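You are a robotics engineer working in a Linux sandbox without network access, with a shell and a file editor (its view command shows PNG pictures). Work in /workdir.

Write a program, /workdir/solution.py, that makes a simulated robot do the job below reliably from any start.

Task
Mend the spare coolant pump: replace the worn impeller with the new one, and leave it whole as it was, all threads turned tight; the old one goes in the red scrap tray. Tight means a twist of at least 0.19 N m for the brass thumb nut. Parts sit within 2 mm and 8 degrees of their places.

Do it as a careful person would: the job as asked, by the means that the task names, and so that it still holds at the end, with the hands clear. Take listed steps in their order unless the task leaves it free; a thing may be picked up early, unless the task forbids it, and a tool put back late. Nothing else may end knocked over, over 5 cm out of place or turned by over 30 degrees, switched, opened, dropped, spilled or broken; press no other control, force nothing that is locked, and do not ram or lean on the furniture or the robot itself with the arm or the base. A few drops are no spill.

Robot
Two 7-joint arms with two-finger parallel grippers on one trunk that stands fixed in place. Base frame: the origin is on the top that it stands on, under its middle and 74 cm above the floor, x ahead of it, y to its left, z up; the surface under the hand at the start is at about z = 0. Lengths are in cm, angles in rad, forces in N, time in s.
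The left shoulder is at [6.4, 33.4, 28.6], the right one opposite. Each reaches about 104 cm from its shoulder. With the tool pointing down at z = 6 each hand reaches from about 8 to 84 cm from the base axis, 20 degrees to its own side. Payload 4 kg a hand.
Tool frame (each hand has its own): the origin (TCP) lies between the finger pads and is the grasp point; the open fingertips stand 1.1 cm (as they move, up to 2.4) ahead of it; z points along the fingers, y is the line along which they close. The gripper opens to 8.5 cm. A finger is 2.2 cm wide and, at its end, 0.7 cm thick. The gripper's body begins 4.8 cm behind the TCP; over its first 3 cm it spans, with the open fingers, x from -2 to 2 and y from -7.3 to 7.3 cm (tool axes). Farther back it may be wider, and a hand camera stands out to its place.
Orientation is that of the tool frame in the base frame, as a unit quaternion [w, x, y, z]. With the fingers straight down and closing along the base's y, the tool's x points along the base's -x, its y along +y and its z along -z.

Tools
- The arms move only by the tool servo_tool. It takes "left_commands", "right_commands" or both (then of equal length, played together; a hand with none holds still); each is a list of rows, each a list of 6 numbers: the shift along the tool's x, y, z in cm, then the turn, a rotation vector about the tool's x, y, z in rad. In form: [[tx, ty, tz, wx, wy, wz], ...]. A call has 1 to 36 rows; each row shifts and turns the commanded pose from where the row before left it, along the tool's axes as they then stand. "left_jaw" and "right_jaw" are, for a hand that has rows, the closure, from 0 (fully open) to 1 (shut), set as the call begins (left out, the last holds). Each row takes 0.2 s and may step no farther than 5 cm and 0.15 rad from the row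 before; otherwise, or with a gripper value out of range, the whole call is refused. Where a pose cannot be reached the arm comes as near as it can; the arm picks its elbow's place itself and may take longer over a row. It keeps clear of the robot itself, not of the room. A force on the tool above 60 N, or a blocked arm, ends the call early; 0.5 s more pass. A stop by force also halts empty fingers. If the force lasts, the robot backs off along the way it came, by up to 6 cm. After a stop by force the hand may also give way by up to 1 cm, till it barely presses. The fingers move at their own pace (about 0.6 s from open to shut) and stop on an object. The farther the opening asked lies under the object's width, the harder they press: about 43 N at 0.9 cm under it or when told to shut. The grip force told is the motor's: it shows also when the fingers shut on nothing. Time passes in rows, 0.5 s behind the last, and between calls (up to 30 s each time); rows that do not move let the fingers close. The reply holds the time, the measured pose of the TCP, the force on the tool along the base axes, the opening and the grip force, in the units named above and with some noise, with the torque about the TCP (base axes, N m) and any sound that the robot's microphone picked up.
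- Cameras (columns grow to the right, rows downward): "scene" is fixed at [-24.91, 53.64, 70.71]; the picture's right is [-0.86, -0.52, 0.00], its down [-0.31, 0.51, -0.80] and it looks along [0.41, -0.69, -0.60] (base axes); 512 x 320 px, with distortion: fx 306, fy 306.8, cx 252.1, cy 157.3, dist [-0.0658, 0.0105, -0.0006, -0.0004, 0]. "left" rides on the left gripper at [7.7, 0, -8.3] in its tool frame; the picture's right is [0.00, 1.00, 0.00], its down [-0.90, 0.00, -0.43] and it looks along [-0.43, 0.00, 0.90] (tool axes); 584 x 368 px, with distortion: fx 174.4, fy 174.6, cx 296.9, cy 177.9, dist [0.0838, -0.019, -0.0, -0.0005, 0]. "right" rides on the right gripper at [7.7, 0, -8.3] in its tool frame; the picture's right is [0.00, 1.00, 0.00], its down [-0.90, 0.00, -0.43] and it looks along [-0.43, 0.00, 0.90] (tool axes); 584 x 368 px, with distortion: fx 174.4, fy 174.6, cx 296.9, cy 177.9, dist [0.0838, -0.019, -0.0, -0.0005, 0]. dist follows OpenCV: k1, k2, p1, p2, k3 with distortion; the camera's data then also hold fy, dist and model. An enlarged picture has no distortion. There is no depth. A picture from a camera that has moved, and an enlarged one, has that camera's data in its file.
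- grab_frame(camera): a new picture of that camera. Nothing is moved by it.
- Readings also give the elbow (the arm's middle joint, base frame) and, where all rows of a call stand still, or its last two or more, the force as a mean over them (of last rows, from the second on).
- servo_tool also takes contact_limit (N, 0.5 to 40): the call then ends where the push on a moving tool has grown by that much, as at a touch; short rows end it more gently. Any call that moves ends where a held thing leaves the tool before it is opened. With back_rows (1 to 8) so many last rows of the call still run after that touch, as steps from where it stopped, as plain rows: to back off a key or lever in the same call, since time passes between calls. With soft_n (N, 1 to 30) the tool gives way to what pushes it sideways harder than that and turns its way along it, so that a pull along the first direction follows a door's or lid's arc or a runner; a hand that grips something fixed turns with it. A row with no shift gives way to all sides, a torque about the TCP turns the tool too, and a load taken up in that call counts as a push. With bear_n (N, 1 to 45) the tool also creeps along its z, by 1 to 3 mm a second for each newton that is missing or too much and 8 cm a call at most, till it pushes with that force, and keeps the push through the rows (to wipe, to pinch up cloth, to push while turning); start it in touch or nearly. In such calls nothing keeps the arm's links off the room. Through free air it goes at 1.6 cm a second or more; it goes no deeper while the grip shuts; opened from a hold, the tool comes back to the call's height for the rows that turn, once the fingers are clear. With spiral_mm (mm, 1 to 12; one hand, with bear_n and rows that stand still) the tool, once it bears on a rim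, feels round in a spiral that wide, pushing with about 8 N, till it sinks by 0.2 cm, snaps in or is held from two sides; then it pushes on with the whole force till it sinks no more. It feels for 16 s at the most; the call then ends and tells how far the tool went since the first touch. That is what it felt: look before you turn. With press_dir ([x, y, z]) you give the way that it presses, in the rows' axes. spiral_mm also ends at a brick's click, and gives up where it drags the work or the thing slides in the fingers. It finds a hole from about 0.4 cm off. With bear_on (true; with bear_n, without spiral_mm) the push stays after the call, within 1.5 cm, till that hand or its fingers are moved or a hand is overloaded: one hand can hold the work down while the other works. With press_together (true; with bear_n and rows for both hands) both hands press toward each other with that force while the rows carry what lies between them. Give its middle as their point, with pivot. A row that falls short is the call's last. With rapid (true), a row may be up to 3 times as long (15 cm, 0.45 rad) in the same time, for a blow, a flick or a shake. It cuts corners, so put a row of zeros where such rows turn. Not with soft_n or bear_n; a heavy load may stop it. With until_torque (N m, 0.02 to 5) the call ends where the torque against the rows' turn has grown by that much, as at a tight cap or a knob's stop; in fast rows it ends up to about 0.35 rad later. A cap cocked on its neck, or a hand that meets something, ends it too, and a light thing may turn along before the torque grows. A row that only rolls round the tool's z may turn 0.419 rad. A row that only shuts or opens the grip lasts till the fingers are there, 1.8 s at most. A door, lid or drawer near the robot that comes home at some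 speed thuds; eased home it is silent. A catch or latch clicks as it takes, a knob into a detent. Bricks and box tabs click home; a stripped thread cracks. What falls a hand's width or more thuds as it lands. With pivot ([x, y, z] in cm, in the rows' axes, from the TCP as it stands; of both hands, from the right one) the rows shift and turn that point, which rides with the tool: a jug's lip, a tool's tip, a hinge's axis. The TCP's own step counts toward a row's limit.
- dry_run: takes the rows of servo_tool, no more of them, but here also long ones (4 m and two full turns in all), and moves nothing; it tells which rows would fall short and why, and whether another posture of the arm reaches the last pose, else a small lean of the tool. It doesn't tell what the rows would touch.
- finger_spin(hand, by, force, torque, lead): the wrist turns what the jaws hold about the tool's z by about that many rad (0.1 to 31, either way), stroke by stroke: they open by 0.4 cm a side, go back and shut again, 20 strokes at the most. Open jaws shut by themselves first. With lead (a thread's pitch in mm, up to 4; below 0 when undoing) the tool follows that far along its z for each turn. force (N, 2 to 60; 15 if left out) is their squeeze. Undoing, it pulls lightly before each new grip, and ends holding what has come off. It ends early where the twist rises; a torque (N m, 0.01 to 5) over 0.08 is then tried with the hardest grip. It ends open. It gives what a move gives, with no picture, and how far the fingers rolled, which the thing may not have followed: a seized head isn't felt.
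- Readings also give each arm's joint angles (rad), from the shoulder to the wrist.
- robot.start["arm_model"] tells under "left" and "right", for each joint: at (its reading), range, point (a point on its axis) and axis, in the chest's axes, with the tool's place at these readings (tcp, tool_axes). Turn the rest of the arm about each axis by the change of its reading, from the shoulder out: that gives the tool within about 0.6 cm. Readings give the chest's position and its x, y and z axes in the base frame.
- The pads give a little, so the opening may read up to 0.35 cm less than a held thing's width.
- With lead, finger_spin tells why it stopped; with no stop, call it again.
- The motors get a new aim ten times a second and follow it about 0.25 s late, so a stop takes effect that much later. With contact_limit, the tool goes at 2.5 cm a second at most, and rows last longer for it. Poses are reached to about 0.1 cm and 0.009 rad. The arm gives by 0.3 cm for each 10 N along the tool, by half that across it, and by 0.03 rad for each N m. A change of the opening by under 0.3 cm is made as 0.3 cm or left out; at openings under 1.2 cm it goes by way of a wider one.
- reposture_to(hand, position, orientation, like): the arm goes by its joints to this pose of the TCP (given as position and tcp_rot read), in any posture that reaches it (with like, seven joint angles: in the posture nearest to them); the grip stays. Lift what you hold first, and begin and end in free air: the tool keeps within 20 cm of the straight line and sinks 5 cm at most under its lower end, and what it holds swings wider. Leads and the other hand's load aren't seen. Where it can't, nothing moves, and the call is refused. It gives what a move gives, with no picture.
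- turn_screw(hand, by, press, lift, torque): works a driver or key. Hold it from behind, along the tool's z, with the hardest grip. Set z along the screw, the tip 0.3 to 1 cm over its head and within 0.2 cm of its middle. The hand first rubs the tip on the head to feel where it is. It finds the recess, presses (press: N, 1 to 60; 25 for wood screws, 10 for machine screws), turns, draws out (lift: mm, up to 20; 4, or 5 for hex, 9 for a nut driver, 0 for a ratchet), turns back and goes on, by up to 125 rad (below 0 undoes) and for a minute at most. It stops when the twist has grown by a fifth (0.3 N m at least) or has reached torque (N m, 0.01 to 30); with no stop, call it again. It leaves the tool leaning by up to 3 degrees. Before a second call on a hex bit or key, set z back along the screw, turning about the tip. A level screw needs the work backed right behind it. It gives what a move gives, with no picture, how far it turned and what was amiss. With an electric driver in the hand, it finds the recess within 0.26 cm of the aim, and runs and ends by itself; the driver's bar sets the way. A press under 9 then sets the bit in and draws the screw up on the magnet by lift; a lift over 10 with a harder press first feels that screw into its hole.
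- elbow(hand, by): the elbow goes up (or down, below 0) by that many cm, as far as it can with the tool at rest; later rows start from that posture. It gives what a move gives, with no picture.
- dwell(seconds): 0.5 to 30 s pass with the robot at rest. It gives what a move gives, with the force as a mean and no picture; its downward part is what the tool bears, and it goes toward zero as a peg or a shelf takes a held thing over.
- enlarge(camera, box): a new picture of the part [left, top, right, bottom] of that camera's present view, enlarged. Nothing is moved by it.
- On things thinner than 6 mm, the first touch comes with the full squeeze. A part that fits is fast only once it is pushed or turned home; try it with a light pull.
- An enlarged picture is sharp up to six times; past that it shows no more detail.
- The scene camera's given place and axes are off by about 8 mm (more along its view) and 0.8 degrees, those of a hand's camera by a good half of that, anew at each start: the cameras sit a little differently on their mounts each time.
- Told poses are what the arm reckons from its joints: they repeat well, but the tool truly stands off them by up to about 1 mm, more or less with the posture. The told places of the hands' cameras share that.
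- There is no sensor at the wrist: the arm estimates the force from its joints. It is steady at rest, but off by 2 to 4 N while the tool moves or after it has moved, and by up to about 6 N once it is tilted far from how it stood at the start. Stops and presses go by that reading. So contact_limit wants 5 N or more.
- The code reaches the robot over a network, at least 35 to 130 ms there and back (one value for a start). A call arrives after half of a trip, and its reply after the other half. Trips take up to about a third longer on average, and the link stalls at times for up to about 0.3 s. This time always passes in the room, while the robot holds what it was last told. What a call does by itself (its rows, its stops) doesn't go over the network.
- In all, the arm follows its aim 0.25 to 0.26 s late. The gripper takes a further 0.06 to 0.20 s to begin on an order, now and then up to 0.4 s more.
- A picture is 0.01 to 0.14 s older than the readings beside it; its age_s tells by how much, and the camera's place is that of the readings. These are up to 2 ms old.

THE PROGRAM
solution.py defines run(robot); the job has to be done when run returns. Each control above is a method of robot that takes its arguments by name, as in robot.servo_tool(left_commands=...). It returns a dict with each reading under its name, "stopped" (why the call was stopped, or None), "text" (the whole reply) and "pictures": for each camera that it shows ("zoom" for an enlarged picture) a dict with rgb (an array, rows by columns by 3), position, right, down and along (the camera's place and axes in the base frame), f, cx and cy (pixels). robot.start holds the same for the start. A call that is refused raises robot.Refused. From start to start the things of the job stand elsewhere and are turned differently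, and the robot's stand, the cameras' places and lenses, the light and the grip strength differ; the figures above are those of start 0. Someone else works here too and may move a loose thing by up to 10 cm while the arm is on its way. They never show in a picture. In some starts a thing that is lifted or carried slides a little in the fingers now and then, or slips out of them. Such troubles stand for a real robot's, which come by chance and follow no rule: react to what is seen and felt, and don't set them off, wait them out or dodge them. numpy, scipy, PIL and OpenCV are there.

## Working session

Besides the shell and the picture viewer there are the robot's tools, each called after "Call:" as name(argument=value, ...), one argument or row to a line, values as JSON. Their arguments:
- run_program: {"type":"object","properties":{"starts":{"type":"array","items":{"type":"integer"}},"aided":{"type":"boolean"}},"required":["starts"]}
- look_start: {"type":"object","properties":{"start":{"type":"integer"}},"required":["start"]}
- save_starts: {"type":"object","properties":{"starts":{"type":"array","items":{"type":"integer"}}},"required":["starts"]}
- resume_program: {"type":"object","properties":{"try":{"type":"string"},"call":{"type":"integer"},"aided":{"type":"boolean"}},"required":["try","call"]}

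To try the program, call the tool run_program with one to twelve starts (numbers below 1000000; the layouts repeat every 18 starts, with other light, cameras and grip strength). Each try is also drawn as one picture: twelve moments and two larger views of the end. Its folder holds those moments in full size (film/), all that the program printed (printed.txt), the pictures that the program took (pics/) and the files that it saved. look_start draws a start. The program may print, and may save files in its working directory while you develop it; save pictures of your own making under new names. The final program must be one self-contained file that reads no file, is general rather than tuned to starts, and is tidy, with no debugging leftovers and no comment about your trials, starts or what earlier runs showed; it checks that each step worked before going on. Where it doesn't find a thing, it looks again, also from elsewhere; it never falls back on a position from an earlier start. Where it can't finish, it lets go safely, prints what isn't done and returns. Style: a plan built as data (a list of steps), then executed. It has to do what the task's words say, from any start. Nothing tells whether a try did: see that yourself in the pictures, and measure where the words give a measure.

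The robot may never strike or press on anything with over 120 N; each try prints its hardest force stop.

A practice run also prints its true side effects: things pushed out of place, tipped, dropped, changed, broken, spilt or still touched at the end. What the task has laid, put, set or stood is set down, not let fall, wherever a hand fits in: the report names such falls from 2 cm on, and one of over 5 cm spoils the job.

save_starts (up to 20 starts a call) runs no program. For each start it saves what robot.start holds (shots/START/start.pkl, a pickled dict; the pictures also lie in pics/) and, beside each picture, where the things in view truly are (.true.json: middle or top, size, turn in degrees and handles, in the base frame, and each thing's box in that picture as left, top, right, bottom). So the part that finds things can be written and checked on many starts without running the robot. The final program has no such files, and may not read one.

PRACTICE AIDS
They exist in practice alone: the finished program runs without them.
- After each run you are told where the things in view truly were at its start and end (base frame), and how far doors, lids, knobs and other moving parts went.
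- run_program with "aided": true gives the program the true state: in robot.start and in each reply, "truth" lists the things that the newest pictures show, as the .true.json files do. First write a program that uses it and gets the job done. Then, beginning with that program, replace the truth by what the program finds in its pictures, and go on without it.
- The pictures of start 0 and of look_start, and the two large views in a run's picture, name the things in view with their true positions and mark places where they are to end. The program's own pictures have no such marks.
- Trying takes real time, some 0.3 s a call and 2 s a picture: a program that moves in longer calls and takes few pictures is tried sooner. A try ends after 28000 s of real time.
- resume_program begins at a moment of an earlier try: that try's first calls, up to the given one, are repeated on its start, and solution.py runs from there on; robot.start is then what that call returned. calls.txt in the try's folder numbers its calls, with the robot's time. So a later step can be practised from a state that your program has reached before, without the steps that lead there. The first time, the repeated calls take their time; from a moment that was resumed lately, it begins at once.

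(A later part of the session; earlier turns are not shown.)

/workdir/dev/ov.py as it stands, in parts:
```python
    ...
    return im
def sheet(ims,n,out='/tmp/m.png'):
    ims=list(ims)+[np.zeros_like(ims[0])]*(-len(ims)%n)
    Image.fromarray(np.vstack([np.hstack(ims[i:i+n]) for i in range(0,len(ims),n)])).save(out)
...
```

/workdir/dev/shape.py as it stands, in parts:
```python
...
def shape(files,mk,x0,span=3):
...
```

Call:
run_program(
  starts=[200,201,202,203,204,205,206,207,208,209,210,211],
)

```text
start 200: the program ran to its end; ended at 1015 s after 515 calls; force stops 0; side effects: none; picture: runs/040_start200/film.png
truly, at the start (base frame, cm): new impeller middle [17.1, 23.7, 1.3], turned -57.0 degrees; pump cover middle [13.8, 5.0, 12.7], turned 90.0 degrees; brass thumb nut middle [13.8, -0.8, 12.5], turned 90.0 degrees; brass thumb nut middle [13.8, 10.8, 12.5], turned 90.0 degrees; red scrap tray top [6.5, -16.7, 0.4], turned 55.0 degrees
truly, at the end (base frame, cm): new impeller middle [13.8, 5.0, 10.6], turned -90.0 degrees; pump cover middle [13.8, 5.0, 12.7], turned 90.0 degrees; brass thumb nut middle [13.8, -0.8, 12.4], turned -94.0 degrees; brass thumb nut middle [13.8, 10.8, 12.4], turned 11.0 degrees; worn impeller middle [6.9, -16.3, 1.7], turned 150.0 degrees; red scrap tray top [6.5, -16.7, 0.4], turned 55.0 degrees; red scrap tray middle [6.5, -16.7, 1.5], turned 55.0 degrees
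put the worn impeller in the scrap tray: the worn impeller slipped out of the fingers
put the worn impeller in the scrap tray: the worn impeller slipped out of the fingers
put on the cover: the cover slipped out of the fingers
put on the cover: the cover has shifted in the fingers
The pump is mended.

start 201: the program ran to its end; ended at 799 s after 368 calls; force stops 0; side effects: none; picture: runs/040_start201/film.png
truly, at the start (base frame, cm): new impeller middle [25.8, -10.8, 1.3], turned 51.0 degrees; pump cover middle [11.2, -10.0, 12.7], turned -90.0 degrees; brass thumb nut middle [11.2, -4.2, 12.5], turned -90.0 degrees; brass thumb nut middle [11.2, -15.8, 12.5], turned -90.0 degrees; red scrap tray top [21.3, 13.5, 0.4], turned -96.0 degrees; leaflet middle [32.9, -43.2, 13.3], turned -88.0 degrees
truly, at the end (base frame, cm): pump cover middle [11.2, -10.0, 12.7], turned -90.0 degrees; brass thumb nut middle [11.2, -4.2, 12.4], turned 24.0 degrees; brass thumb nut middle [11.2, -15.8, 12.4], turned -94.0 degrees; worn impeller middle [21.5, 13.3, 1.7], turned -91.0 degrees; red scrap tray top [21.3, 13.5, 0.4], turned -96.0 degrees; red scrap tray middle [21.3, 13.5, 1.5], turned -96.0 degrees
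The pump is mended.

start 202: the program ran to its end; ended at 772 s after 356 calls; force stops 0; side effects: none; picture: runs/040_start202/film.png
truly, at the start (base frame, cm): pump cover middle [11.2, -10.0, 12.7], turned -90.0 degrees; brass thumb nut middle [11.2, -4.2, 12.5], turned -90.0 degrees; brass thumb nut middle [11.2, -15.8, 12.5], turned -90.0 degrees; red scrap tray top [24.3, 10.6, 0.4], turned -114.0 degrees; leaflet middle [42.0, -31.5, 13.3], turned -110.0 degrees
truly, at the end (base frame, cm): new impeller middle [11.2, -10.0, 10.6], turned 90.0 degrees; pump cover middle [11.2, -10.1, 12.7], turned -90.0 degrees; white shaft cap middle [11.2, -10.0, 12.6], turned -90.0 degrees; brass thumb nut middle [11.2, -4.2, 12.4], turned -16.0 degrees; brass thumb nut middle [11.2, -15.8, 12.4], turned 7.0 degrees; worn impeller middle [25.0, 10.3, 1.7], turned -93.0 degrees; red scrap tray top [24.3, 10.6, 0.4], turned -114.0 degrees; red scrap tray middle [24.3, 10.6, 1.5], turned -114.0 degrees
The pump is mended.

start 203: the program ran to its end; ended at 746 s after 361 calls; force stops 0; side effects: none; picture: runs/040_start203/film.png
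truly, at the start (base frame, cm): new impeller middle [18.1, -29.4, 1.3], turned -167.0 degrees; pump cover middle [11.2, -10.0, 12.7], turned -90.0 degrees; brass thumb nut middle [11.2, -4.2, 12.5], turned -90.0 degrees; brass thumb nut middle [11.2, -15.8, 12.5], turned -90.0 degrees; red scrap tray top [6.9, 17.8, 0.4], turned -95.0 degrees; leaflet middle [42.7, -35.4, 13.3], turned -72.0 degrees
truly, at the end (base frame, cm): new impeller middle [11.2, -10.0, 10.6], turned -180.0 degrees; pump cover middle [11.2, -10.1, 12.7], turned -90.0 degrees; white shaft cap middle [11.2, -10.0, 12.6], turned -90.0 degrees; brass thumb nut middle [11.2, -4.2, 12.4], turned -7.0 degrees; brass thumb nut middle [11.2, -15.8, 12.4], turned -57.0 degrees; worn impeller middle [7.0, 17.7, 1.7], turned -150.0 degrees; red scrap tray top [6.9, 17.8, 0.4], turned -95.0 degrees; red scrap tray middle [6.9, 17.8, 1.5], turned -95.0 degrees
The pump is mended.

start 204: the program ran to its end; ended at 819 s after 397 calls; force stops 0; side effects: none; picture: runs/040_start204/film.png
truly, at the start (base frame, cm): new impeller middle [19.4, 39.4, 1.3], turned -81.0 degrees; pump cover middle [8.8, 10.0, 12.7], turned 90.0 degrees; brass thumb nut middle [8.8, 4.2, 12.5], turned 90.0 degrees; brass thumb nut middle [8.8, 15.8, 12.5], turned 90.0 degrees; red scrap tray top [6.4, -15.1, 0.4], turned 101.0 degrees
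truly, at the end (base frame, cm): new impeller middle [8.8, 10.0, 10.6], turned -90.0 degrees; pump cover middle [8.8, 10.1, 12.7], turned 90.0 degrees; brass thumb nut middle [8.8, 4.2, 12.4], turned -2.0 degrees; brass thumb nut middle [8.8, 15.8, 12.4], turned -1.0 degrees; worn impeller middle [6.7, -14.7, 1.7], turned 150.0 degrees; red scrap tray top [6.4, -15.1, 0.4], turned 101.0 degrees; red scrap tray middle [6.4, -15.1, 1.5], turned 101.0 degrees
fit the new impeller: the fingers did not close on the new impeller
The pump is mended.

start 205: the program ran to its end; ended at 796 s after 367 calls; force stops 0; side effects: none; picture: runs/040_start205/film.png
truly, at the start (base frame, cm): new impeller middle [16.5, -4.8, 1.3], turned -36.0 degrees; pump cover middle [8.8, 10.0, 12.7], turned 90.0 degrees; brass thumb nut middle [8.8, 4.2, 12.5], turned 90.0 degrees; brass thumb nut middle [8.8, 15.8, 12.5], turned 90.0 degrees; red scrap tray top [1.0, -16.2, 0.4], turned 59.0 degrees
truly, at the end (base frame, cm): new impeller middle [8.8, 10.0, 10.6], turned 0.0 degrees; pump cover middle [8.7, 10.0, 12.7], turned 90.0 degrees; brass thumb nut middle [8.8, 4.2, 12.4], turned 13.0 degrees; brass thumb nut middle [8.8, 15.8, 12.4], turned -168.0 degrees; worn impeller middle [0.8, -15.9, 1.7], turned -120.0 degrees; red scrap tray top [1.0, -16.2, 0.4], turned 59.0 degrees; red scrap tray middle [1.0, -16.2, 1.5], turned 59.0 degrees
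unscrew the far nut: the far nut slipped out of the fingers
The pump is mended.

start 206: the program ran to its end; ended at 766 s after 364 calls; force stops 0; side effects: none; picture: runs/040_start206/film.png
truly, at the start (base frame, cm): new impeller middle [20.1, -30.5, 1.3], turned 54.0 degrees; pump cover middle [11.2, -10.0, 12.7], turned -90.0 degrees; brass thumb nut middle [11.2, -4.2, 12.5], turned -90.0 degrees; brass thumb nut middle [11.2, -15.8, 12.5], turned -90.0 degrees; red scrap tray top [7.5, 16.4, 0.4], turned -74.0 degrees; leaflet middle [50.1, -21.3, 13.3], turned -88.0 degrees
truly, at the end (base frame, cm): new impeller middle [11.2, -10.0, 10.6], turned 0.0 degrees; pump cover middle [11.1, -10.0, 12.7], turned -90.0 degrees; white shaft cap middle [11.2, -10.0, 12.6], turned -90.0 degrees; brass thumb nut middle [11.2, -4.2, 12.4], turned -16.0 degrees; brass thumb nut middle [11.2, -15.8, 12.4], turned -10.0 degrees; worn impeller middle [7.5, 16.5, 1.7], turned -150.0 degrees; red scrap tray top [7.5, 16.4, 0.4], turned -74.0 degrees; red scrap tray middle [7.5, 16.4, 1.5], turned -74.0 degrees
The pump is mended.

start 207: the program ran to its end; ended at 817 s after 391 calls; force stops 0; side effects: none; picture: runs/040_start207/film.png
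truly, at the start (base frame, cm): new impeller middle [7.5, -23.2, 1.3], turned 144.0 degrees; pump cover middle [11.2, -10.0, 12.7], turned -90.0 degrees; brass thumb nut middle [11.2, -4.2, 12.5], turned -90.0 degrees; brass thumb nut middle [11.2, -15.8, 12.5], turned -90.0 degrees; red scrap tray top [17.6, 15.3, 0.4], turned -111.0 degrees; leaflet middle [30.8, -41.3, 13.3], turned -99.0 degrees
truly, at the end (base frame, cm): pump cover middle [11.2, -10.1, 12.7], turned -90.0 degrees; brass thumb nut middle [11.2, -4.2, 12.4], turned -6.0 degrees; brass thumb nut middle [11.2, -15.8, 12.4], turned -9.0 degrees; worn impeller middle [17.9, 14.9, 1.7], turned -120.0 degrees; red scrap tray top [17.6, 15.3, 0.4], turned -111.0 degrees; red scrap tray middle [17.6, 15.3, 1.5], turned -111.0 degrees
put on the cover: the cover has shifted in the fingers
The pump is mended.

start 208: the program ran to its end; ended at 809 s after 420 calls; force stops 0; side effects: none; picture: runs/040_start208/film.png
truly, at the start (base frame, cm): new impeller middle [17.7, 32.1, 1.3], turned 112.0 degrees; pump cover middle [13.8, 15.0, 12.7], turned 90.0 degrees; brass thumb nut middle [13.8, 9.2, 12.5], turned 90.0 degrees; brass thumb nut middle [13.8, 20.8, 12.5], turned 90.0 degrees; red scrap tray top [4.3, -16.3, 0.4], turned 78.0 degrees
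truly, at the end (base frame, cm): new impeller middle [13.8, 15.0, 10.6], turned 90.0 degrees; pump cover middle [13.8, 15.0, 12.7], turned 90.0 degrees; white shaft cap middle [13.8, 15.0, 12.6], turned 90.0 degrees; brass thumb nut middle [13.8, 9.2, 12.4], turned 15.0 degrees; brass thumb nut middle [13.8, 20.8, 12.4], turned 59.0 degrees; worn impeller middle [4.4, -15.8, 1.7], turned 150.0 degrees; red scrap tray top [4.3, -16.3, 0.4], turned 78.0 degrees; red scrap tray middle [4.3, -16.3, 1.5], turned 78.0 degrees
The pump is mended.

start 209: the program ran to its end; ended at 770 s after 375 calls; force stops 0; side effects: none; picture: runs/040_start209/film.png
truly, at the start (base frame, cm): new impeller middle [20.8, 19.9, 1.3], turned -108.0 degrees; pump cover middle [13.8, 5.0, 12.7], turned 90.0 degrees; brass thumb nut middle [13.8, -0.8, 12.5], turned 90.0 degrees; brass thumb nut middle [13.8, 10.8, 12.5], turned 90.0 degrees; red scrap tray top [11.4, -13.2, 0.4], turned 92.0 degrees; red scrap tray middle [11.4, -13.2, 1.5], turned 92.0 degrees
truly, at the end (base frame, cm): new impeller middle [13.8, 5.0, 10.6], turned -90.0 degrees; pump cover middle [13.8, 5.0, 12.7], turned 90.0 degrees; brass thumb nut middle [13.8, -0.8, 12.4], turned 0.0 degrees; brass thumb nut middle [13.8, 10.8, 12.4], turned 92.0 degrees; worn impeller middle [11.8, -13.7, 1.7], turned 120.0 degrees; red scrap tray top [11.4, -13.2, 0.4], turned 92.0 degrees; red scrap tray middle [11.4, -13.2, 1.5], turned 92.0 degrees
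The pump is mended.

start 210: the program ran to its end; ended at 1119 s after 519 calls; force stops 0; side effects: none; picture: runs/040_start210/film.png
truly, at the start (base frame, cm): new impeller middle [23.4, 55.1, 1.3], turned 110.0 degrees; pump cover middle [13.8, 20.0, 12.7], turned 90.0 degrees; brass thumb nut middle [13.8, 14.2, 12.5], turned 90.0 degrees; brass thumb nut middle [13.8, 25.8, 12.5], turned 90.0 degrees; red scrap tray top [18.7, -5.3, 0.4], turned 61.0 degrees
truly, at the end (base frame, cm): new impeller middle [13.8, 20.0, 10.6], turned 180.0 degrees; pump cover middle [13.8, 20.1, 12.7], turned 90.0 degrees; brass thumb nut middle [13.8, 14.2, 12.4], turned 112.0 degrees; brass thumb nut middle [13.8, 25.8, 12.4], turned 31.0 degrees; worn impeller middle [18.2, -4.7, 1.7], turned 45.0 degrees; red scrap tray top [18.7, -5.3, 0.4], turned 61.0 degrees; red scrap tray middle [18.7, -5.3, 1.5], turned 61.0 degrees
unscrew the near nut: the near nut slipped out of the fingers
put the worn impeller in the scrap tray: the worn impeller slipped out of the fingers
fit the new impeller: the new impeller slipped out of the fingers
screw the near nut tight: the near nut has shifted in the fingers
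The pump is mended.

start 211: the program ran to its end; ended at 790 s after 382 calls; force stops 0; side effects: none; picture: runs/040_start211/film.png
truly, at the start (base frame, cm): new impeller middle [22.9, 29.9, 1.3], turned 145.0 degrees; pump cover middle [13.8, 15.0, 12.7], turned 90.0 degrees; brass thumb nut middle [13.8, 9.2, 12.5], turned 90.0 degrees; brass thumb nut middle [13.8, 20.8, 12.5], turned 90.0 degrees; red scrap tray top [13.7, -11.6, 0.4], turned 88.0 degrees; red scrap tray middle [13.7, -11.6, 1.5], turned 88.0 degrees
truly, at the end (base frame, cm): new impeller middle [13.8, 15.0, 10.6], turned -180.0 degrees; pump cover middle [13.8, 15.1, 12.7], turned 90.0 degrees; brass thumb nut middle [13.8, 9.2, 12.4], turned -58.0 degrees; brass thumb nut middle [13.8, 20.8, 12.4], turned 68.0 degrees; worn impeller middle [13.8, -11.6, 1.7], turned 90.0 degrees; red scrap tray top [13.7, -11.6, 0.4], turned 88.0 degrees; red scrap tray middle [13.7, -11.6, 1.5], turned 88.0 degrees
unscrew the far nut: the far nut slipped out of the fingers
The pump is mended.
```

View /workdir/runs/040_start201/film.png

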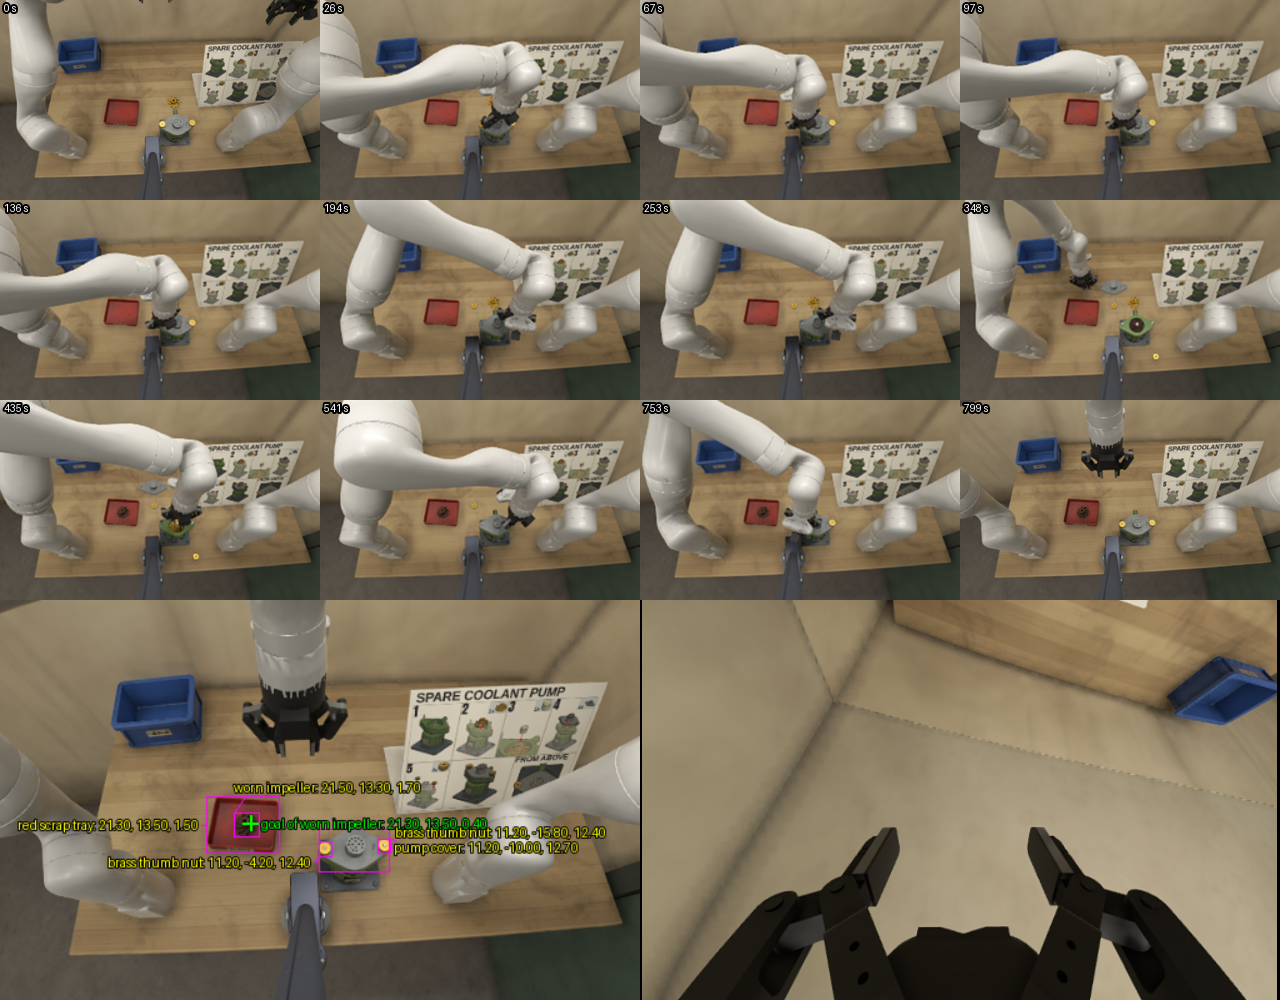

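```bash
cd /workdir; cp solution.py dev/final_v4.py; ls runs/040_start201 runs/040_start201/film; ls runs/040_start201/pics | wc -l; ls runs/040_start201/pics | tail -30
```

```text
runs/040_start201:
calls.txt
film
film.png
pics
printed.txt
solution.py

runs/040_start201/film:
00_0s.png
01_26s.png
02_67s.png
03_97s.png
04_136s.png
05_194s.png
06_253s.png
07_348s.png
08_435s.png
09_541s.png
10_753s.png
11_799s.png
104
243_zoom.json
243_zoom.png
246_zoom.json
246_zoom.png
254_zoom.json
254_zoom.png
258_zoom.json
258_zoom.png
266_zoom.json
266_zoom.png
272_zoom.json
272_zoom.png
276_zoom.json
276_zoom.png
283_zoom.json
283_zoom.png
335_zoom.json
335_zoom.png
339_zoom.json
339_zoom.png
342_left.json
342_left.png
344_zoom.json
344_zoom.png
349_zoom.json
349_zoom.png
356_zoom.json
356_zoom.png
415_zoom.json
415_zoom.png
```

```bash
cd /workdir; cat runs/040_start201/pics/266_zoom.json; cat > dev/inside.py <<'E'
"""Montage of the last picture of the open pump in each try: inside.py RUNGLOB"""
import sys, glob, json, numpy as np, cv2
tiles=[]
for run in sorted(glob.glob('/workdir/runs/'+sys.argv[1])):
    best=None
    for f in sorted(glob.glob(run+'/pics/*_zoom.png')):
        im=cv2.imread(f); h,w=im.shape[:2]
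        c=im[h//2-12:h//2+12,w//2-12:w//2+12].reshape(-1,3).mean(0)
        t=np.log(im.astype(np.float32)+4)
        brass=((t[...,1]-t[...,0])>0.5)&((t[...,2]-t[...,1])>0.05)
        green=((t[...,1]-t[...,2])>0.02)&((t[...,1]-t[...,0])>0.2)
        white=c.min()>110 and np.log(c[1]/c[0])<0.3
        if white and brass[h//4:3*h//4,w//3:2*w//3].mean()>0.15 and green.mean()>0.03: best=(f,im)
    im=cv2.resize(best[1],(390,246)) if best else np.zeros((246,390,3),np.uint8)
    cv2.putText(im,run[-8:]+' '+(best[0].split('/')[-1][:3] if best else ''),(4,18),0,0.6,(255,255,255),2)
    tiles.append(im)
while len(tiles)%4: tiles.append(tiles[0]*0)
cv2.imwrite('/tmp/m.png',np.vstack([np.hstack(tiles[i:i+4]) for i in range(0,len(tiles),4)]))
E
python3 dev/inside.py '040*'
```

```text
{"position": [18.84, -9.93, 26.26], "right": [0.0001, -1.0, 0.0009], "down": [-0.9038, 0.0003, 0.428], "along": [-0.428, -0.0008, -0.9038], "f": 342.2, "cx": 294.9, "cy": 112.4, "age_s": 0.079}
```

View /tmp/m.png

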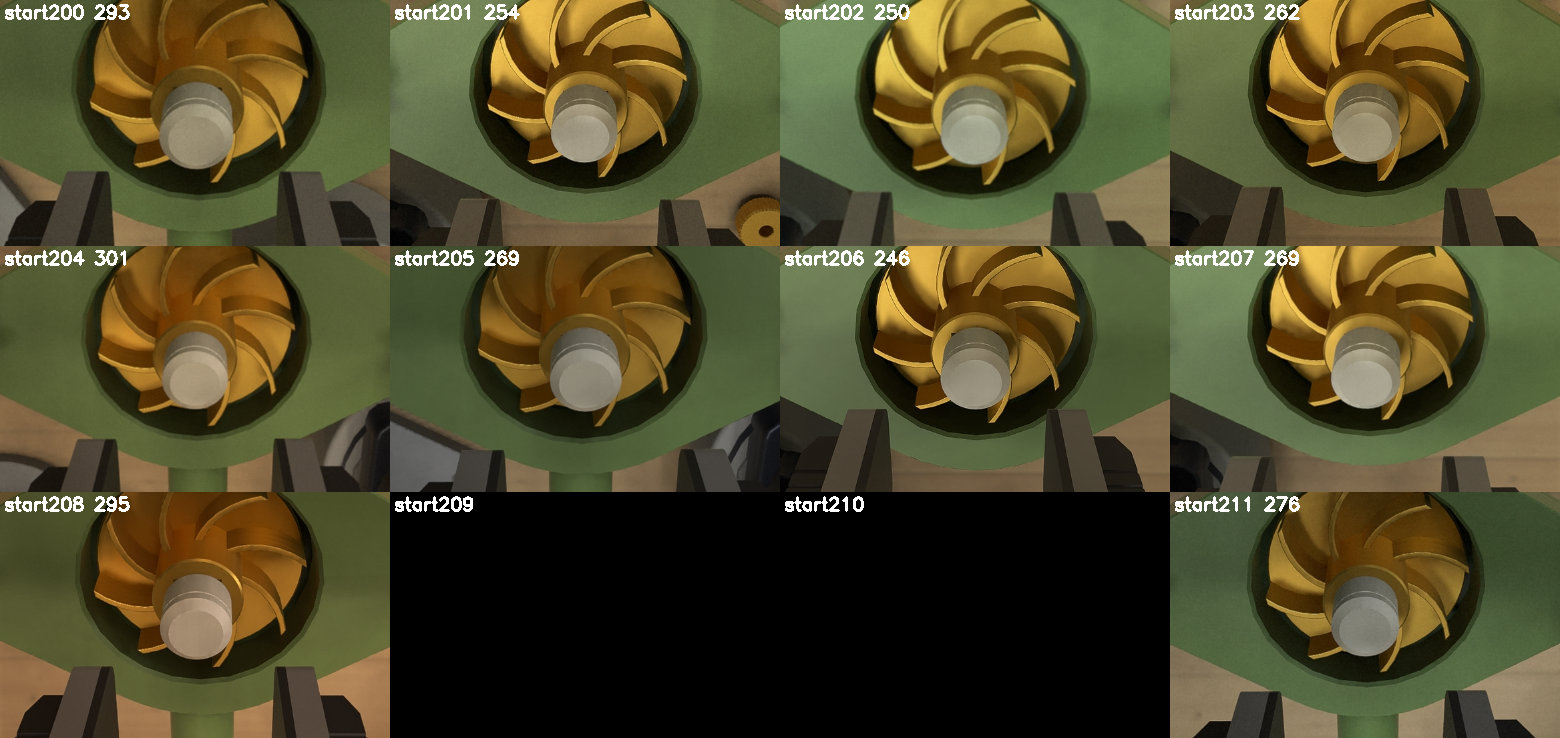

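```bash
cd /workdir; sed -i 's/c.min()>110 and np.log(c\[1\]\/c\[0\])<0.3/c.min()>70 and np.log(c[1]\/c[0])<0.4/; s/green.mean()>0.03/green.mean()>0.02/' dev/inside.py; python3 dev/inside.py '040*'
```

```text
(no output)
```

View /tmp/m.png

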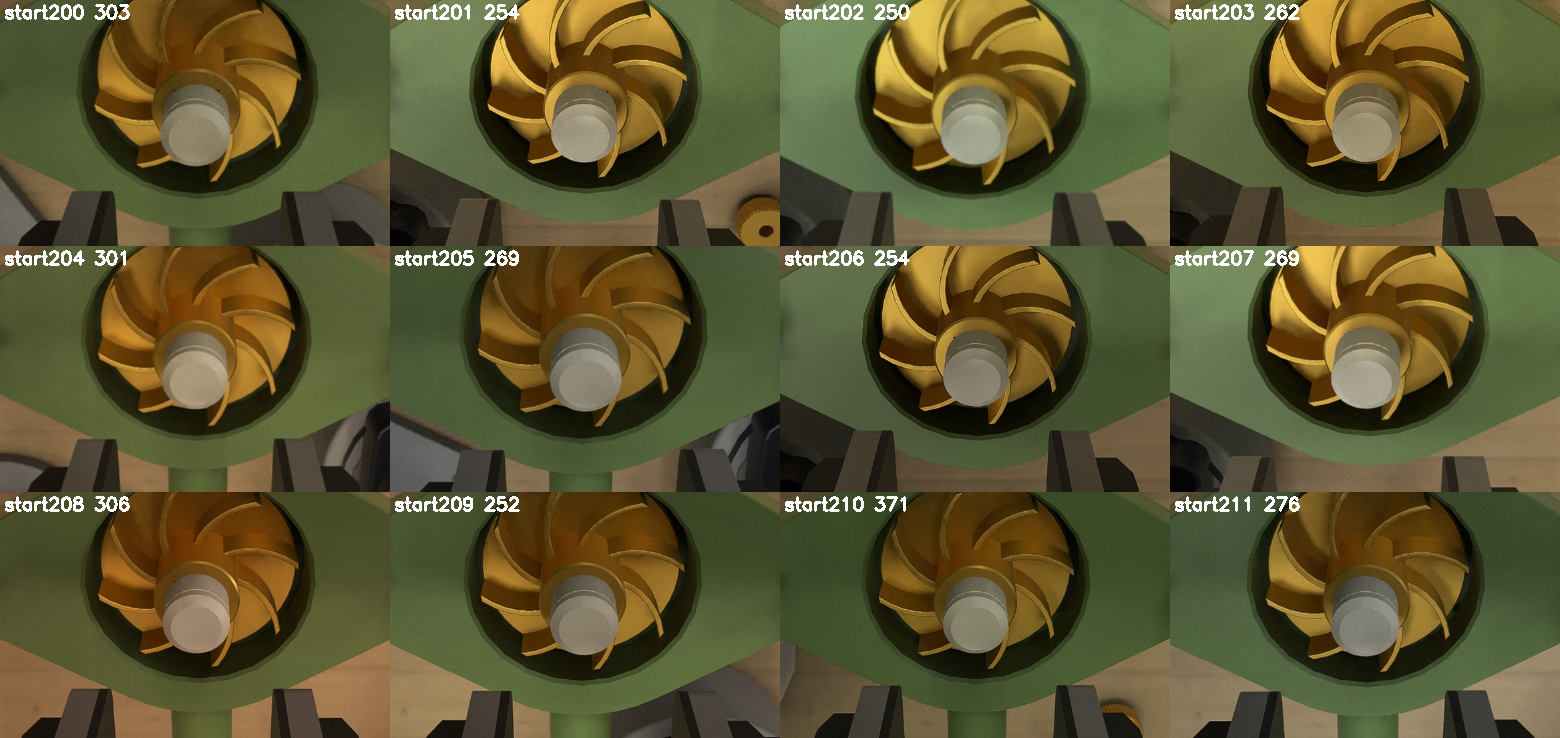

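Call:
run_program(
  starts=[212,213,214,215,216,217,218,219,220,221,222,223],
)

```text
start 212: the program ran to its end; ended at 784 s after 364 calls; force stops 0; side effects: none; picture: runs/041_start212/film.png
truly, at the start (base frame, cm): new impeller middle [18.2, 22.9, 1.3], turned 50.0 degrees; pump cover middle [13.8, 5.0, 12.7], turned 90.0 degrees; brass thumb nut middle [13.8, -0.8, 12.5], turned 90.0 degrees; brass thumb nut middle [13.8, 10.8, 12.5], turned 90.0 degrees; red scrap tray top [20.3, -15.5, 0.4], turned 93.0 degrees; red scrap tray middle [20.3, -15.5, 1.5], turned 93.0 degrees
truly, at the end (base frame, cm): pump cover middle [13.8, 5.0, 12.7], turned 90.0 degrees; brass thumb nut middle [13.8, -0.8, 12.4], turned 11.0 degrees; brass thumb nut middle [13.8, 10.8, 12.4], turned 15.0 degrees; worn impeller middle [20.8, -14.9, 1.7], turned 90.0 degrees; red scrap tray top [20.3, -15.5, 0.4], turned 93.0 degrees; red scrap tray middle [20.3, -15.5, 1.5], turned 93.0 degrees
The pump is mended.

start 213: the program ran to its end; ended at 895 s after 402 calls; force stops 0; side effects: none; picture: runs/041_start213/film.png
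truly, at the start (base frame, cm): new impeller middle [22.6, 28.1, 1.3], turned 41.0 degrees; pump cover middle [13.8, 15.0, 12.7], turned 90.0 degrees; brass thumb nut middle [13.8, 9.2, 12.5], turned 90.0 degrees; brass thumb nut middle [13.8, 20.8, 12.5], turned 90.0 degrees; red scrap tray top [17.1, -10.3, 0.4], turned 112.0 degrees; red scrap tray middle [17.1, -10.3, 1.5], turned 112.0 degrees
truly, at the end (base frame, cm): new impeller middle [13.8, 15.0, 10.6], turned 90.0 degrees; pump cover middle [13.9, 15.0, 12.7], turned 90.0 degrees; brass thumb nut middle [13.8, 9.2, 12.4], turned 45.0 degrees; brass thumb nut middle [13.8, 20.8, 12.4], turned 69.0 degrees; worn impeller middle [17.1, -10.4, 1.7], turned 90.0 degrees; red scrap tray top [17.1, -10.3, 0.4], turned 112.0 degrees; red scrap tray middle [17.1, -10.3, 1.5], turned 112.0 degrees
put on the cover: the cover does not go down
The pump is mended.

start 214: the program ran to its end; ended at 814 s after 386 calls; force stops 0; side effects: none; picture: runs/041_start214/film.png
truly, at the start (base frame, cm): new impeller middle [23.4, 35.9, 1.3], turned 172.0 degrees; pump cover middle [13.8, 15.0, 12.7], turned 90.0 degrees; brass thumb nut middle [13.8, 9.2, 12.5], turned 90.0 degrees; brass thumb nut middle [13.8, 20.8, 12.5], turned 90.0 degrees; red scrap tray top [18.5, -9.6, 0.4], turned 62.0 degrees; red scrap tray middle [18.5, -9.6, 1.5], turned 62.0 degrees
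truly, at the end (base frame, cm): new impeller middle [13.8, 15.0, 10.6], turned -90.0 degrees; pump cover middle [13.8, 15.1, 12.7], turned 90.0 degrees; brass thumb nut middle [13.8, 9.2, 12.4], turned 13.0 degrees; brass thumb nut middle [13.8, 20.8, 12.4], turned 55.0 degrees; worn impeller middle [18.9, -9.6, 1.7], turned 90.0 degrees; red scrap tray top [18.5, -9.6, 0.4], turned 62.0 degrees; red scrap tray middle [18.5, -9.6, 1.5], turned 62.0 degrees
The pump is mended.

start 215: the program ran to its end; ended at 206 s after 101 calls; force stops 0; side effects: none; picture: runs/041_start215/film.png
truly, at the start (base frame, cm): new impeller middle [17.5, 19.6, 1.3], turned 158.0 degrees; pump cover middle [13.8, 5.0, 12.7], turned 90.0 degrees; brass thumb nut middle [13.8, -0.8, 12.5], turned 90.0 degrees; brass thumb nut middle [13.8, 10.8, 12.5], turned 90.0 degrees; red scrap tray top [17.8, -18.5, 0.4], turned 72.0 degrees; red scrap tray middle [17.8, -18.5, 1.5], turned 72.0 degrees
truly, at the end (base frame, cm): new impeller middle [17.5, 19.6, 1.3], turned 158.0 degrees; pump cover middle [13.8, 5.0, 12.7], turned 90.0 degrees; brass thumb nut middle [17.9, -0.7, 1.9], turned 107.0 degrees; brass thumb nut middle [13.8, 10.8, 12.5], turned 90.0 degrees; red scrap tray top [17.8, -18.5, 0.4], turned 72.0 degrees; red scrap tray middle [17.8, -18.5, 1.5], turned 72.0 degrees
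unscrew the near nut: the near nut slipped out of the fingers
unscrew the near nut: the arm finds no way there
unscrew the near nut: the arm finds no way there
unscrew the near nut: the arm finds no way there
unscrew the near nut: the arm finds no way there
unscrew the near nut: the arm finds no way there
unscrew the near nut: the arm finds no way there
unscrew the near nut: the arm finds no way there
Not done: unscrew the near nut; unscrew the far nut; lift off the cover; pull off the shaft cap; put the worn impeller in the scrap tray; fit the new impeller; put on the shaft cap; press the shaft cap home; put on the cover; screw the far nut tight; screw the near nut tight; take the hand clear

start 216: the program ran to its end; ended at 750 s after 350 calls; force stops 0; side effects: none; picture: runs/041_start216/film.png
truly, at the start (base frame, cm): new impeller middle [15.1, -25.6, 1.3], turned 58.0 degrees; pump cover middle [11.2, -10.0, 12.7], turned -90.0 degrees; brass thumb nut middle [11.2, -4.2, 12.5], turned -90.0 degrees; brass thumb nut middle [11.2, -15.8, 12.5], turned -90.0 degrees; red scrap tray top [9.3, 17.2, 0.4], turned -83.0 degrees; leaflet middle [41.6, -38.2, 13.3], turned -105.0 degrees
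truly, at the end (base frame, cm): new impeller middle [11.2, -10.0, 10.6], turned 89.0 degrees; pump cover middle [11.2, -10.0, 12.7], turned -90.0 degrees; white shaft cap middle [11.2, -10.0, 12.6], turned -90.0 degrees; brass thumb nut middle [11.2, -4.2, 12.4], turned -30.0 degrees; brass thumb nut middle [11.2, -15.8, 12.4], turned -21.0 degrees; worn impeller middle [9.6, 17.4, 1.7], turned -150.0 degrees; red scrap tray top [9.3, 17.2, 0.4], turned -83.0 degrees; red scrap tray middle [9.3, 17.2, 1.5], turned -83.0 degrees
The pump is mended.

start 217: the program ran to its end; ended at 783 s after 377 calls; force stops 0; side effects: none; picture: runs/041_start217/film.png
truly, at the start (base frame, cm): new impeller middle [2.1, 21.5, 1.3], turned 20.0 degrees; pump cover middle [13.8, 15.0, 12.7], turned 90.0 degrees; brass thumb nut middle [13.8, 9.2, 12.5], turned 90.0 degrees; brass thumb nut middle [13.8, 20.8, 12.5], turned 90.0 degrees; red scrap tray top [11.3, -17.0, 0.4], turned 120.0 degrees
truly, at the end (base frame, cm): pump cover middle [13.8, 15.1, 12.7], turned 90.0 degrees; brass thumb nut middle [13.8, 9.2, 12.4], turned 15.0 degrees; brass thumb nut middle [13.8, 20.8, 12.4], turned 61.0 degrees; worn impeller middle [11.6, -16.6, 1.7], turned 150.0 degrees; red scrap tray top [11.3, -17.0, 0.4], turned 120.0 degrees; red scrap tray middle [11.3, -17.0, 1.5], turned 120.0 degrees
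The pump is mended.

start 218: the program ran to its end; ended at 869 s after 411 calls; force stops 0; side effects: none; picture: runs/041_start218/film.png
truly, at the start (base frame, cm): new impeller middle [17.1, 23.7, 1.3], turned -57.0 degrees; pump cover middle [13.8, 5.0, 12.7], turned 90.0 degrees; brass thumb nut middle [13.8, -0.8, 12.5], turned 90.0 degrees; brass thumb nut middle [13.8, 10.8, 12.5], turned 90.0 degrees; red scrap tray top [6.5, -16.7, 0.4], turned 55.0 degrees
truly, at the end (base frame, cm): pump cover middle [13.8, 5.0, 12.7], turned 90.0 degrees; brass thumb nut middle [13.8, -0.8, 12.4], turned 14.0 degrees; brass thumb nut middle [13.8, 10.8, 12.4], turned 50.0 degrees; worn impeller middle [6.6, -16.4, 1.7], turned 120.0 degrees; red scrap tray top [6.5, -16.7, 0.4], turned 55.0 degrees; red scrap tray middle [6.5, -16.7, 1.5], turned 55.0 degrees
fit the new impeller: the new impeller slipped out of the fingers
screw the far nut tight: the far nut has shifted in the fingers
The pump is mended.

start 219: the program ran to its end; ended at 743 s after 355 calls; force stops 0; side effects: none; picture: runs/041_start219/film.png
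truly, at the start (base frame, cm): new impeller middle [25.8, -10.8, 1.3], turned 50.0 degrees; pump cover middle [11.2, -10.0, 12.7], turned -90.0 degrees; brass thumb nut middle [11.2, -4.2, 12.5], turned -90.0 degrees; brass thumb nut middle [11.2, -15.8, 12.5], turned -90.0 degrees; red scrap tray top [21.3, 13.5, 0.4], turned -96.0 degrees; leaflet middle [32.9, -43.3, 13.3], turned -88.0 degrees
truly, at the end (base frame, cm): new impeller middle [11.2, -10.0, 10.6], turned 0.0 degrees; pump cover middle [11.2, -10.1, 12.7], turned -90.0 degrees; white shaft cap middle [11.2, -10.0, 12.6], turned -90.0 degrees; brass thumb nut middle [11.2, -4.2, 12.4], turned -18.0 degrees; brass thumb nut middle [11.2, -15.8, 12.4], turned -8.0 degrees; worn impeller middle [21.5, 13.6, 1.7], turned -90.0 degrees; red scrap tray top [21.3, 13.5, 0.4], turned -96.0 degrees; red scrap tray middle [21.3, 13.5, 1.5], turned -96.0 degrees
The pump is mended.

start 220: the program ran to its end; ended at 772 s after 380 calls; force stops 0; side effects: none; picture: runs/041_start220/film.png
truly, at the start (base frame, cm): new impeller middle [15.7, -26.3, 1.3], turned 104.0 degrees; pump cover middle [11.2, -10.0, 12.7], turned -90.0 degrees; brass thumb nut middle [11.2, -4.2, 12.5], turned -90.0 degrees; brass thumb nut middle [11.2, -15.8, 12.5], turned -90.0 degrees; red scrap tray top [24.3, 10.6, 0.4], turned -114.0 degrees; leaflet middle [42.0, -31.5, 13.3], turned -110.0 degrees; red scrap tray middle [24.3, 10.6, 1.5], turned -114.0 degrees
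truly, at the end (base frame, cm): new impeller middle [11.2, -10.0, 10.6], turned 90.0 degrees; pump cover middle [11.2, -10.0, 12.7], turned -90.0 degrees; white shaft cap middle [11.2, -10.0, 12.7], turned -90.0 degrees; brass thumb nut middle [11.2, -4.2, 12.4], turned -4.0 degrees; brass thumb nut middle [11.2, -15.8, 12.4], turned -13.0 degrees; worn impeller middle [24.7, 10.7, 1.7], turned -90.0 degrees; red scrap tray top [24.3, 10.6, 0.4], turned -114.0 degrees; red scrap tray middle [24.3, 10.6, 1.5], turned -114.0 degrees
fit the new impeller: the new impeller slipped out of the fingers
The pump is mended.

start 221: the program ran to its end; ended at 748 s after 356 calls; force stops 0; side effects: none; picture: runs/041_start221/film.png
truly, at the start (base frame, cm): new impeller middle [18.1, -29.4, 1.3], turned -167.0 degrees; pump cover middle [11.2, -10.0, 12.7], turned -90.0 degrees; leaflet middle [42.7, -35.4, 13.3], turned -72.0 degrees
truly, at the end (base frame, cm): new impeller middle [11.2, -10.0, 10.6], turned -180.0 degrees; pump cover middle [11.2, -10.0, 12.7], turned -90.0 degrees; white shaft cap middle [11.2, -10.0, 12.6], turned -90.0 degrees; brass thumb nut middle [11.2, -4.2, 12.4], turned -8.0 degrees; worn impeller middle [6.9, 16.9, 1.7], turned -150.0 degrees; red scrap tray top [6.9, 17.8, 0.4], turned -95.0 degrees; red scrap tray middle [6.9, 17.8, 1.5], turned -95.0 degrees
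The pump is mended.

start 222: the program ran to its end; ended at 880 s after 419 calls; force stops 0; side effects: none; picture: runs/041_start222/film.png
truly, at the start (base frame, cm): new impeller middle [19.4, 39.4, 1.3], turned -81.0 degrees; pump cover middle [8.8, 10.0, 12.7], turned 90.0 degrees; brass thumb nut middle [8.8, 4.2, 12.5], turned 90.0 degrees; brass thumb nut middle [8.8, 15.8, 12.5], turned 90.0 degrees; red scrap tray top [6.4, -15.1, 0.4], turned 101.0 degrees
truly, at the end (base frame, cm): new impeller middle [8.8, 10.0, 10.6], turned 0.0 degrees; pump cover middle [8.8, 10.0, 12.7], turned 90.0 degrees; brass thumb nut middle [8.8, 4.2, 12.4], turned 7.0 degrees; brass thumb nut middle [8.8, 15.8, 12.4], turned 2.0 degrees; worn impeller middle [6.5, -14.9, 1.7], turned 150.0 degrees; red scrap tray top [6.4, -15.1, 0.4], turned 101.0 degrees; red scrap tray middle [6.4, -15.1, 1.5], turned 101.0 degrees
The pump is mended.

start 223: the program ran to its end; ended at 837 s after 394 calls; force stops 0; side effects: none; picture: runs/041_start223/film.png
truly, at the start (base frame, cm): new impeller middle [16.5, -4.8, 1.3], turned -36.0 degrees; pump cover middle [8.8, 10.0, 12.7], turned 90.0 degrees; brass thumb nut middle [8.8, 4.2, 12.5], turned 90.0 degrees; brass thumb nut middle [8.8, 15.8, 12.5], turned 90.0 degrees; red scrap tray top [1.0, -16.2, 0.4], turned 59.0 degrees
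truly, at the end (base frame, cm): new impeller middle [8.8, 10.0, 10.6], turned 90.0 degrees; pump cover middle [8.8, 10.1, 12.7], turned 90.0 degrees; brass thumb nut middle [8.8, 4.2, 12.4], turned 10.0 degrees; brass thumb nut middle [8.8, 15.8, 12.4], turned 8.0 degrees; worn impeller middle [0.2, -15.9, 1.7], turned -121.0 degrees; red scrap tray top [1.0, -16.2, 0.4], turned 59.0 degrees; red scrap tray middle [1.0, -16.2, 1.5], turned 59.0 degrees
fit the new impeller: the new impeller slipped out of the fingers
The pump is mended.
```

```bash
cd /workdir; ls runs/041_start215/pics | grep png | tr '\n' ' '; tail -45 runs/041_start215/calls.txt | tr '\n' ';'; cat dev/build.py; cat dev/mont.py
```

```text
000_left.png 000_right.png 000_scene.png 004_right.png 006_zoom.png 011_right.png 012_right.png 017_zoom.png 021_zoom.png 026_zoom.png 030_zoom.png 035_zoom.png 040_zoom.png 044_zoom.png 048_right.png 050_zoom.png 092_zoom.png 101_right.png 103_zoom.png 107_zoom.png 112_zoom.png 57 86.2 s servo_tool;58 91.1 s servo_tool;59 95.8 s servo_tool;60 100.7 s servo_tool;61 105.6 s servo_tool;62 110.5 s servo_tool;63 115.1 s servo_tool;64 119.8 s servo_tool;65 124.7 s servo_tool;66 129.4 s servo_tool;67 134.1 s servo_tool;68 138.7 s servo_tool;69 143.4 s servo_tool;70 148.2 s servo_tool;71 150.3 s servo_tool;72 151.5 s servo_tool;73 152.6 s dwell;74 152.7 s enlarge;75 154.4 s dry_run;76 156.0 s servo_tool;77 157.6 s servo_tool;78 160.2 s servo_tool;79 160.5 s dry_run;80 166.3 s servo_tool;81 166.4 s grab_frame;82 167.6 s dwell;83 167.9 s enlarge;84 169.2 s dry_run;85 171.6 s servo_tool;86 172.7 s dwell;87 172.8 s enlarge;88 173.1 s dry_run;89 177.5 s servo_tool;90 178.6 s dwell;91 178.7 s enlarge;92 187.0 s servo_tool;93 189.6 s servo_tool;94 191.0 s servo_tool;95 193.6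 s servo_tool;96 195.0 s servo_tool;97 197.8 s servo_tool;98 199.2 s servo_tool;99 201.8 s servo_tool;100 203.2 s dry_run;101 205.6 s servo_tool;"""build.py final | dev [stop] | resume RUN STEP [stop] [prelude.py]"""
import sys,glob,base64,pickle,zlib
src=''.join(open(f).read() for f in sorted(glob.glob('/workdir/src/*.py')))
a=sys.argv[1:]
pre=''.join(open(x).read() for x in a if x.endswith('.py')); a=[x for x in a if not x.endswith('.py')]
if a[0]=='dev': src+=f'\nRESUME=None;STOP={a[1] if len(a)>1 else 99}\n'+open('/workdir/dev/wrap.py').read()+pre
if a[0]=='resume':
    b=open(glob.glob(f'/workdir/runs/{a[1]}/**/state{a[2]}.bin',recursive=True)[0],'rb').read()
    print('call',pickle.loads(zlib.decompress(b))['n'])
    src+=f'\nRESUME={base64.b64encode(b)!r};STOP={a[3] if len(a)>3 else 99}\n'+open('/workdir/dev/wrap.py').read()+pre
compile(src,'solution.py','exec'); open('/workdir/solution.py','w').write(src)
import sys
from PIL import Image
out=sys.argv[1]; n=int(sys.argv[2]); fs=sys.argv[3:]
ims=[Image.open(f) for f in fs]
w=max(i.width for i in ims); h=max(i.height for i in ims)
M=Image.new('RGB',(w*n,h*((len(ims)+n-1)//n)))
for j,i in enumerate(ims): M.paste(i,((j%n)*w,(j//n)*h))
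M.save(out)
```

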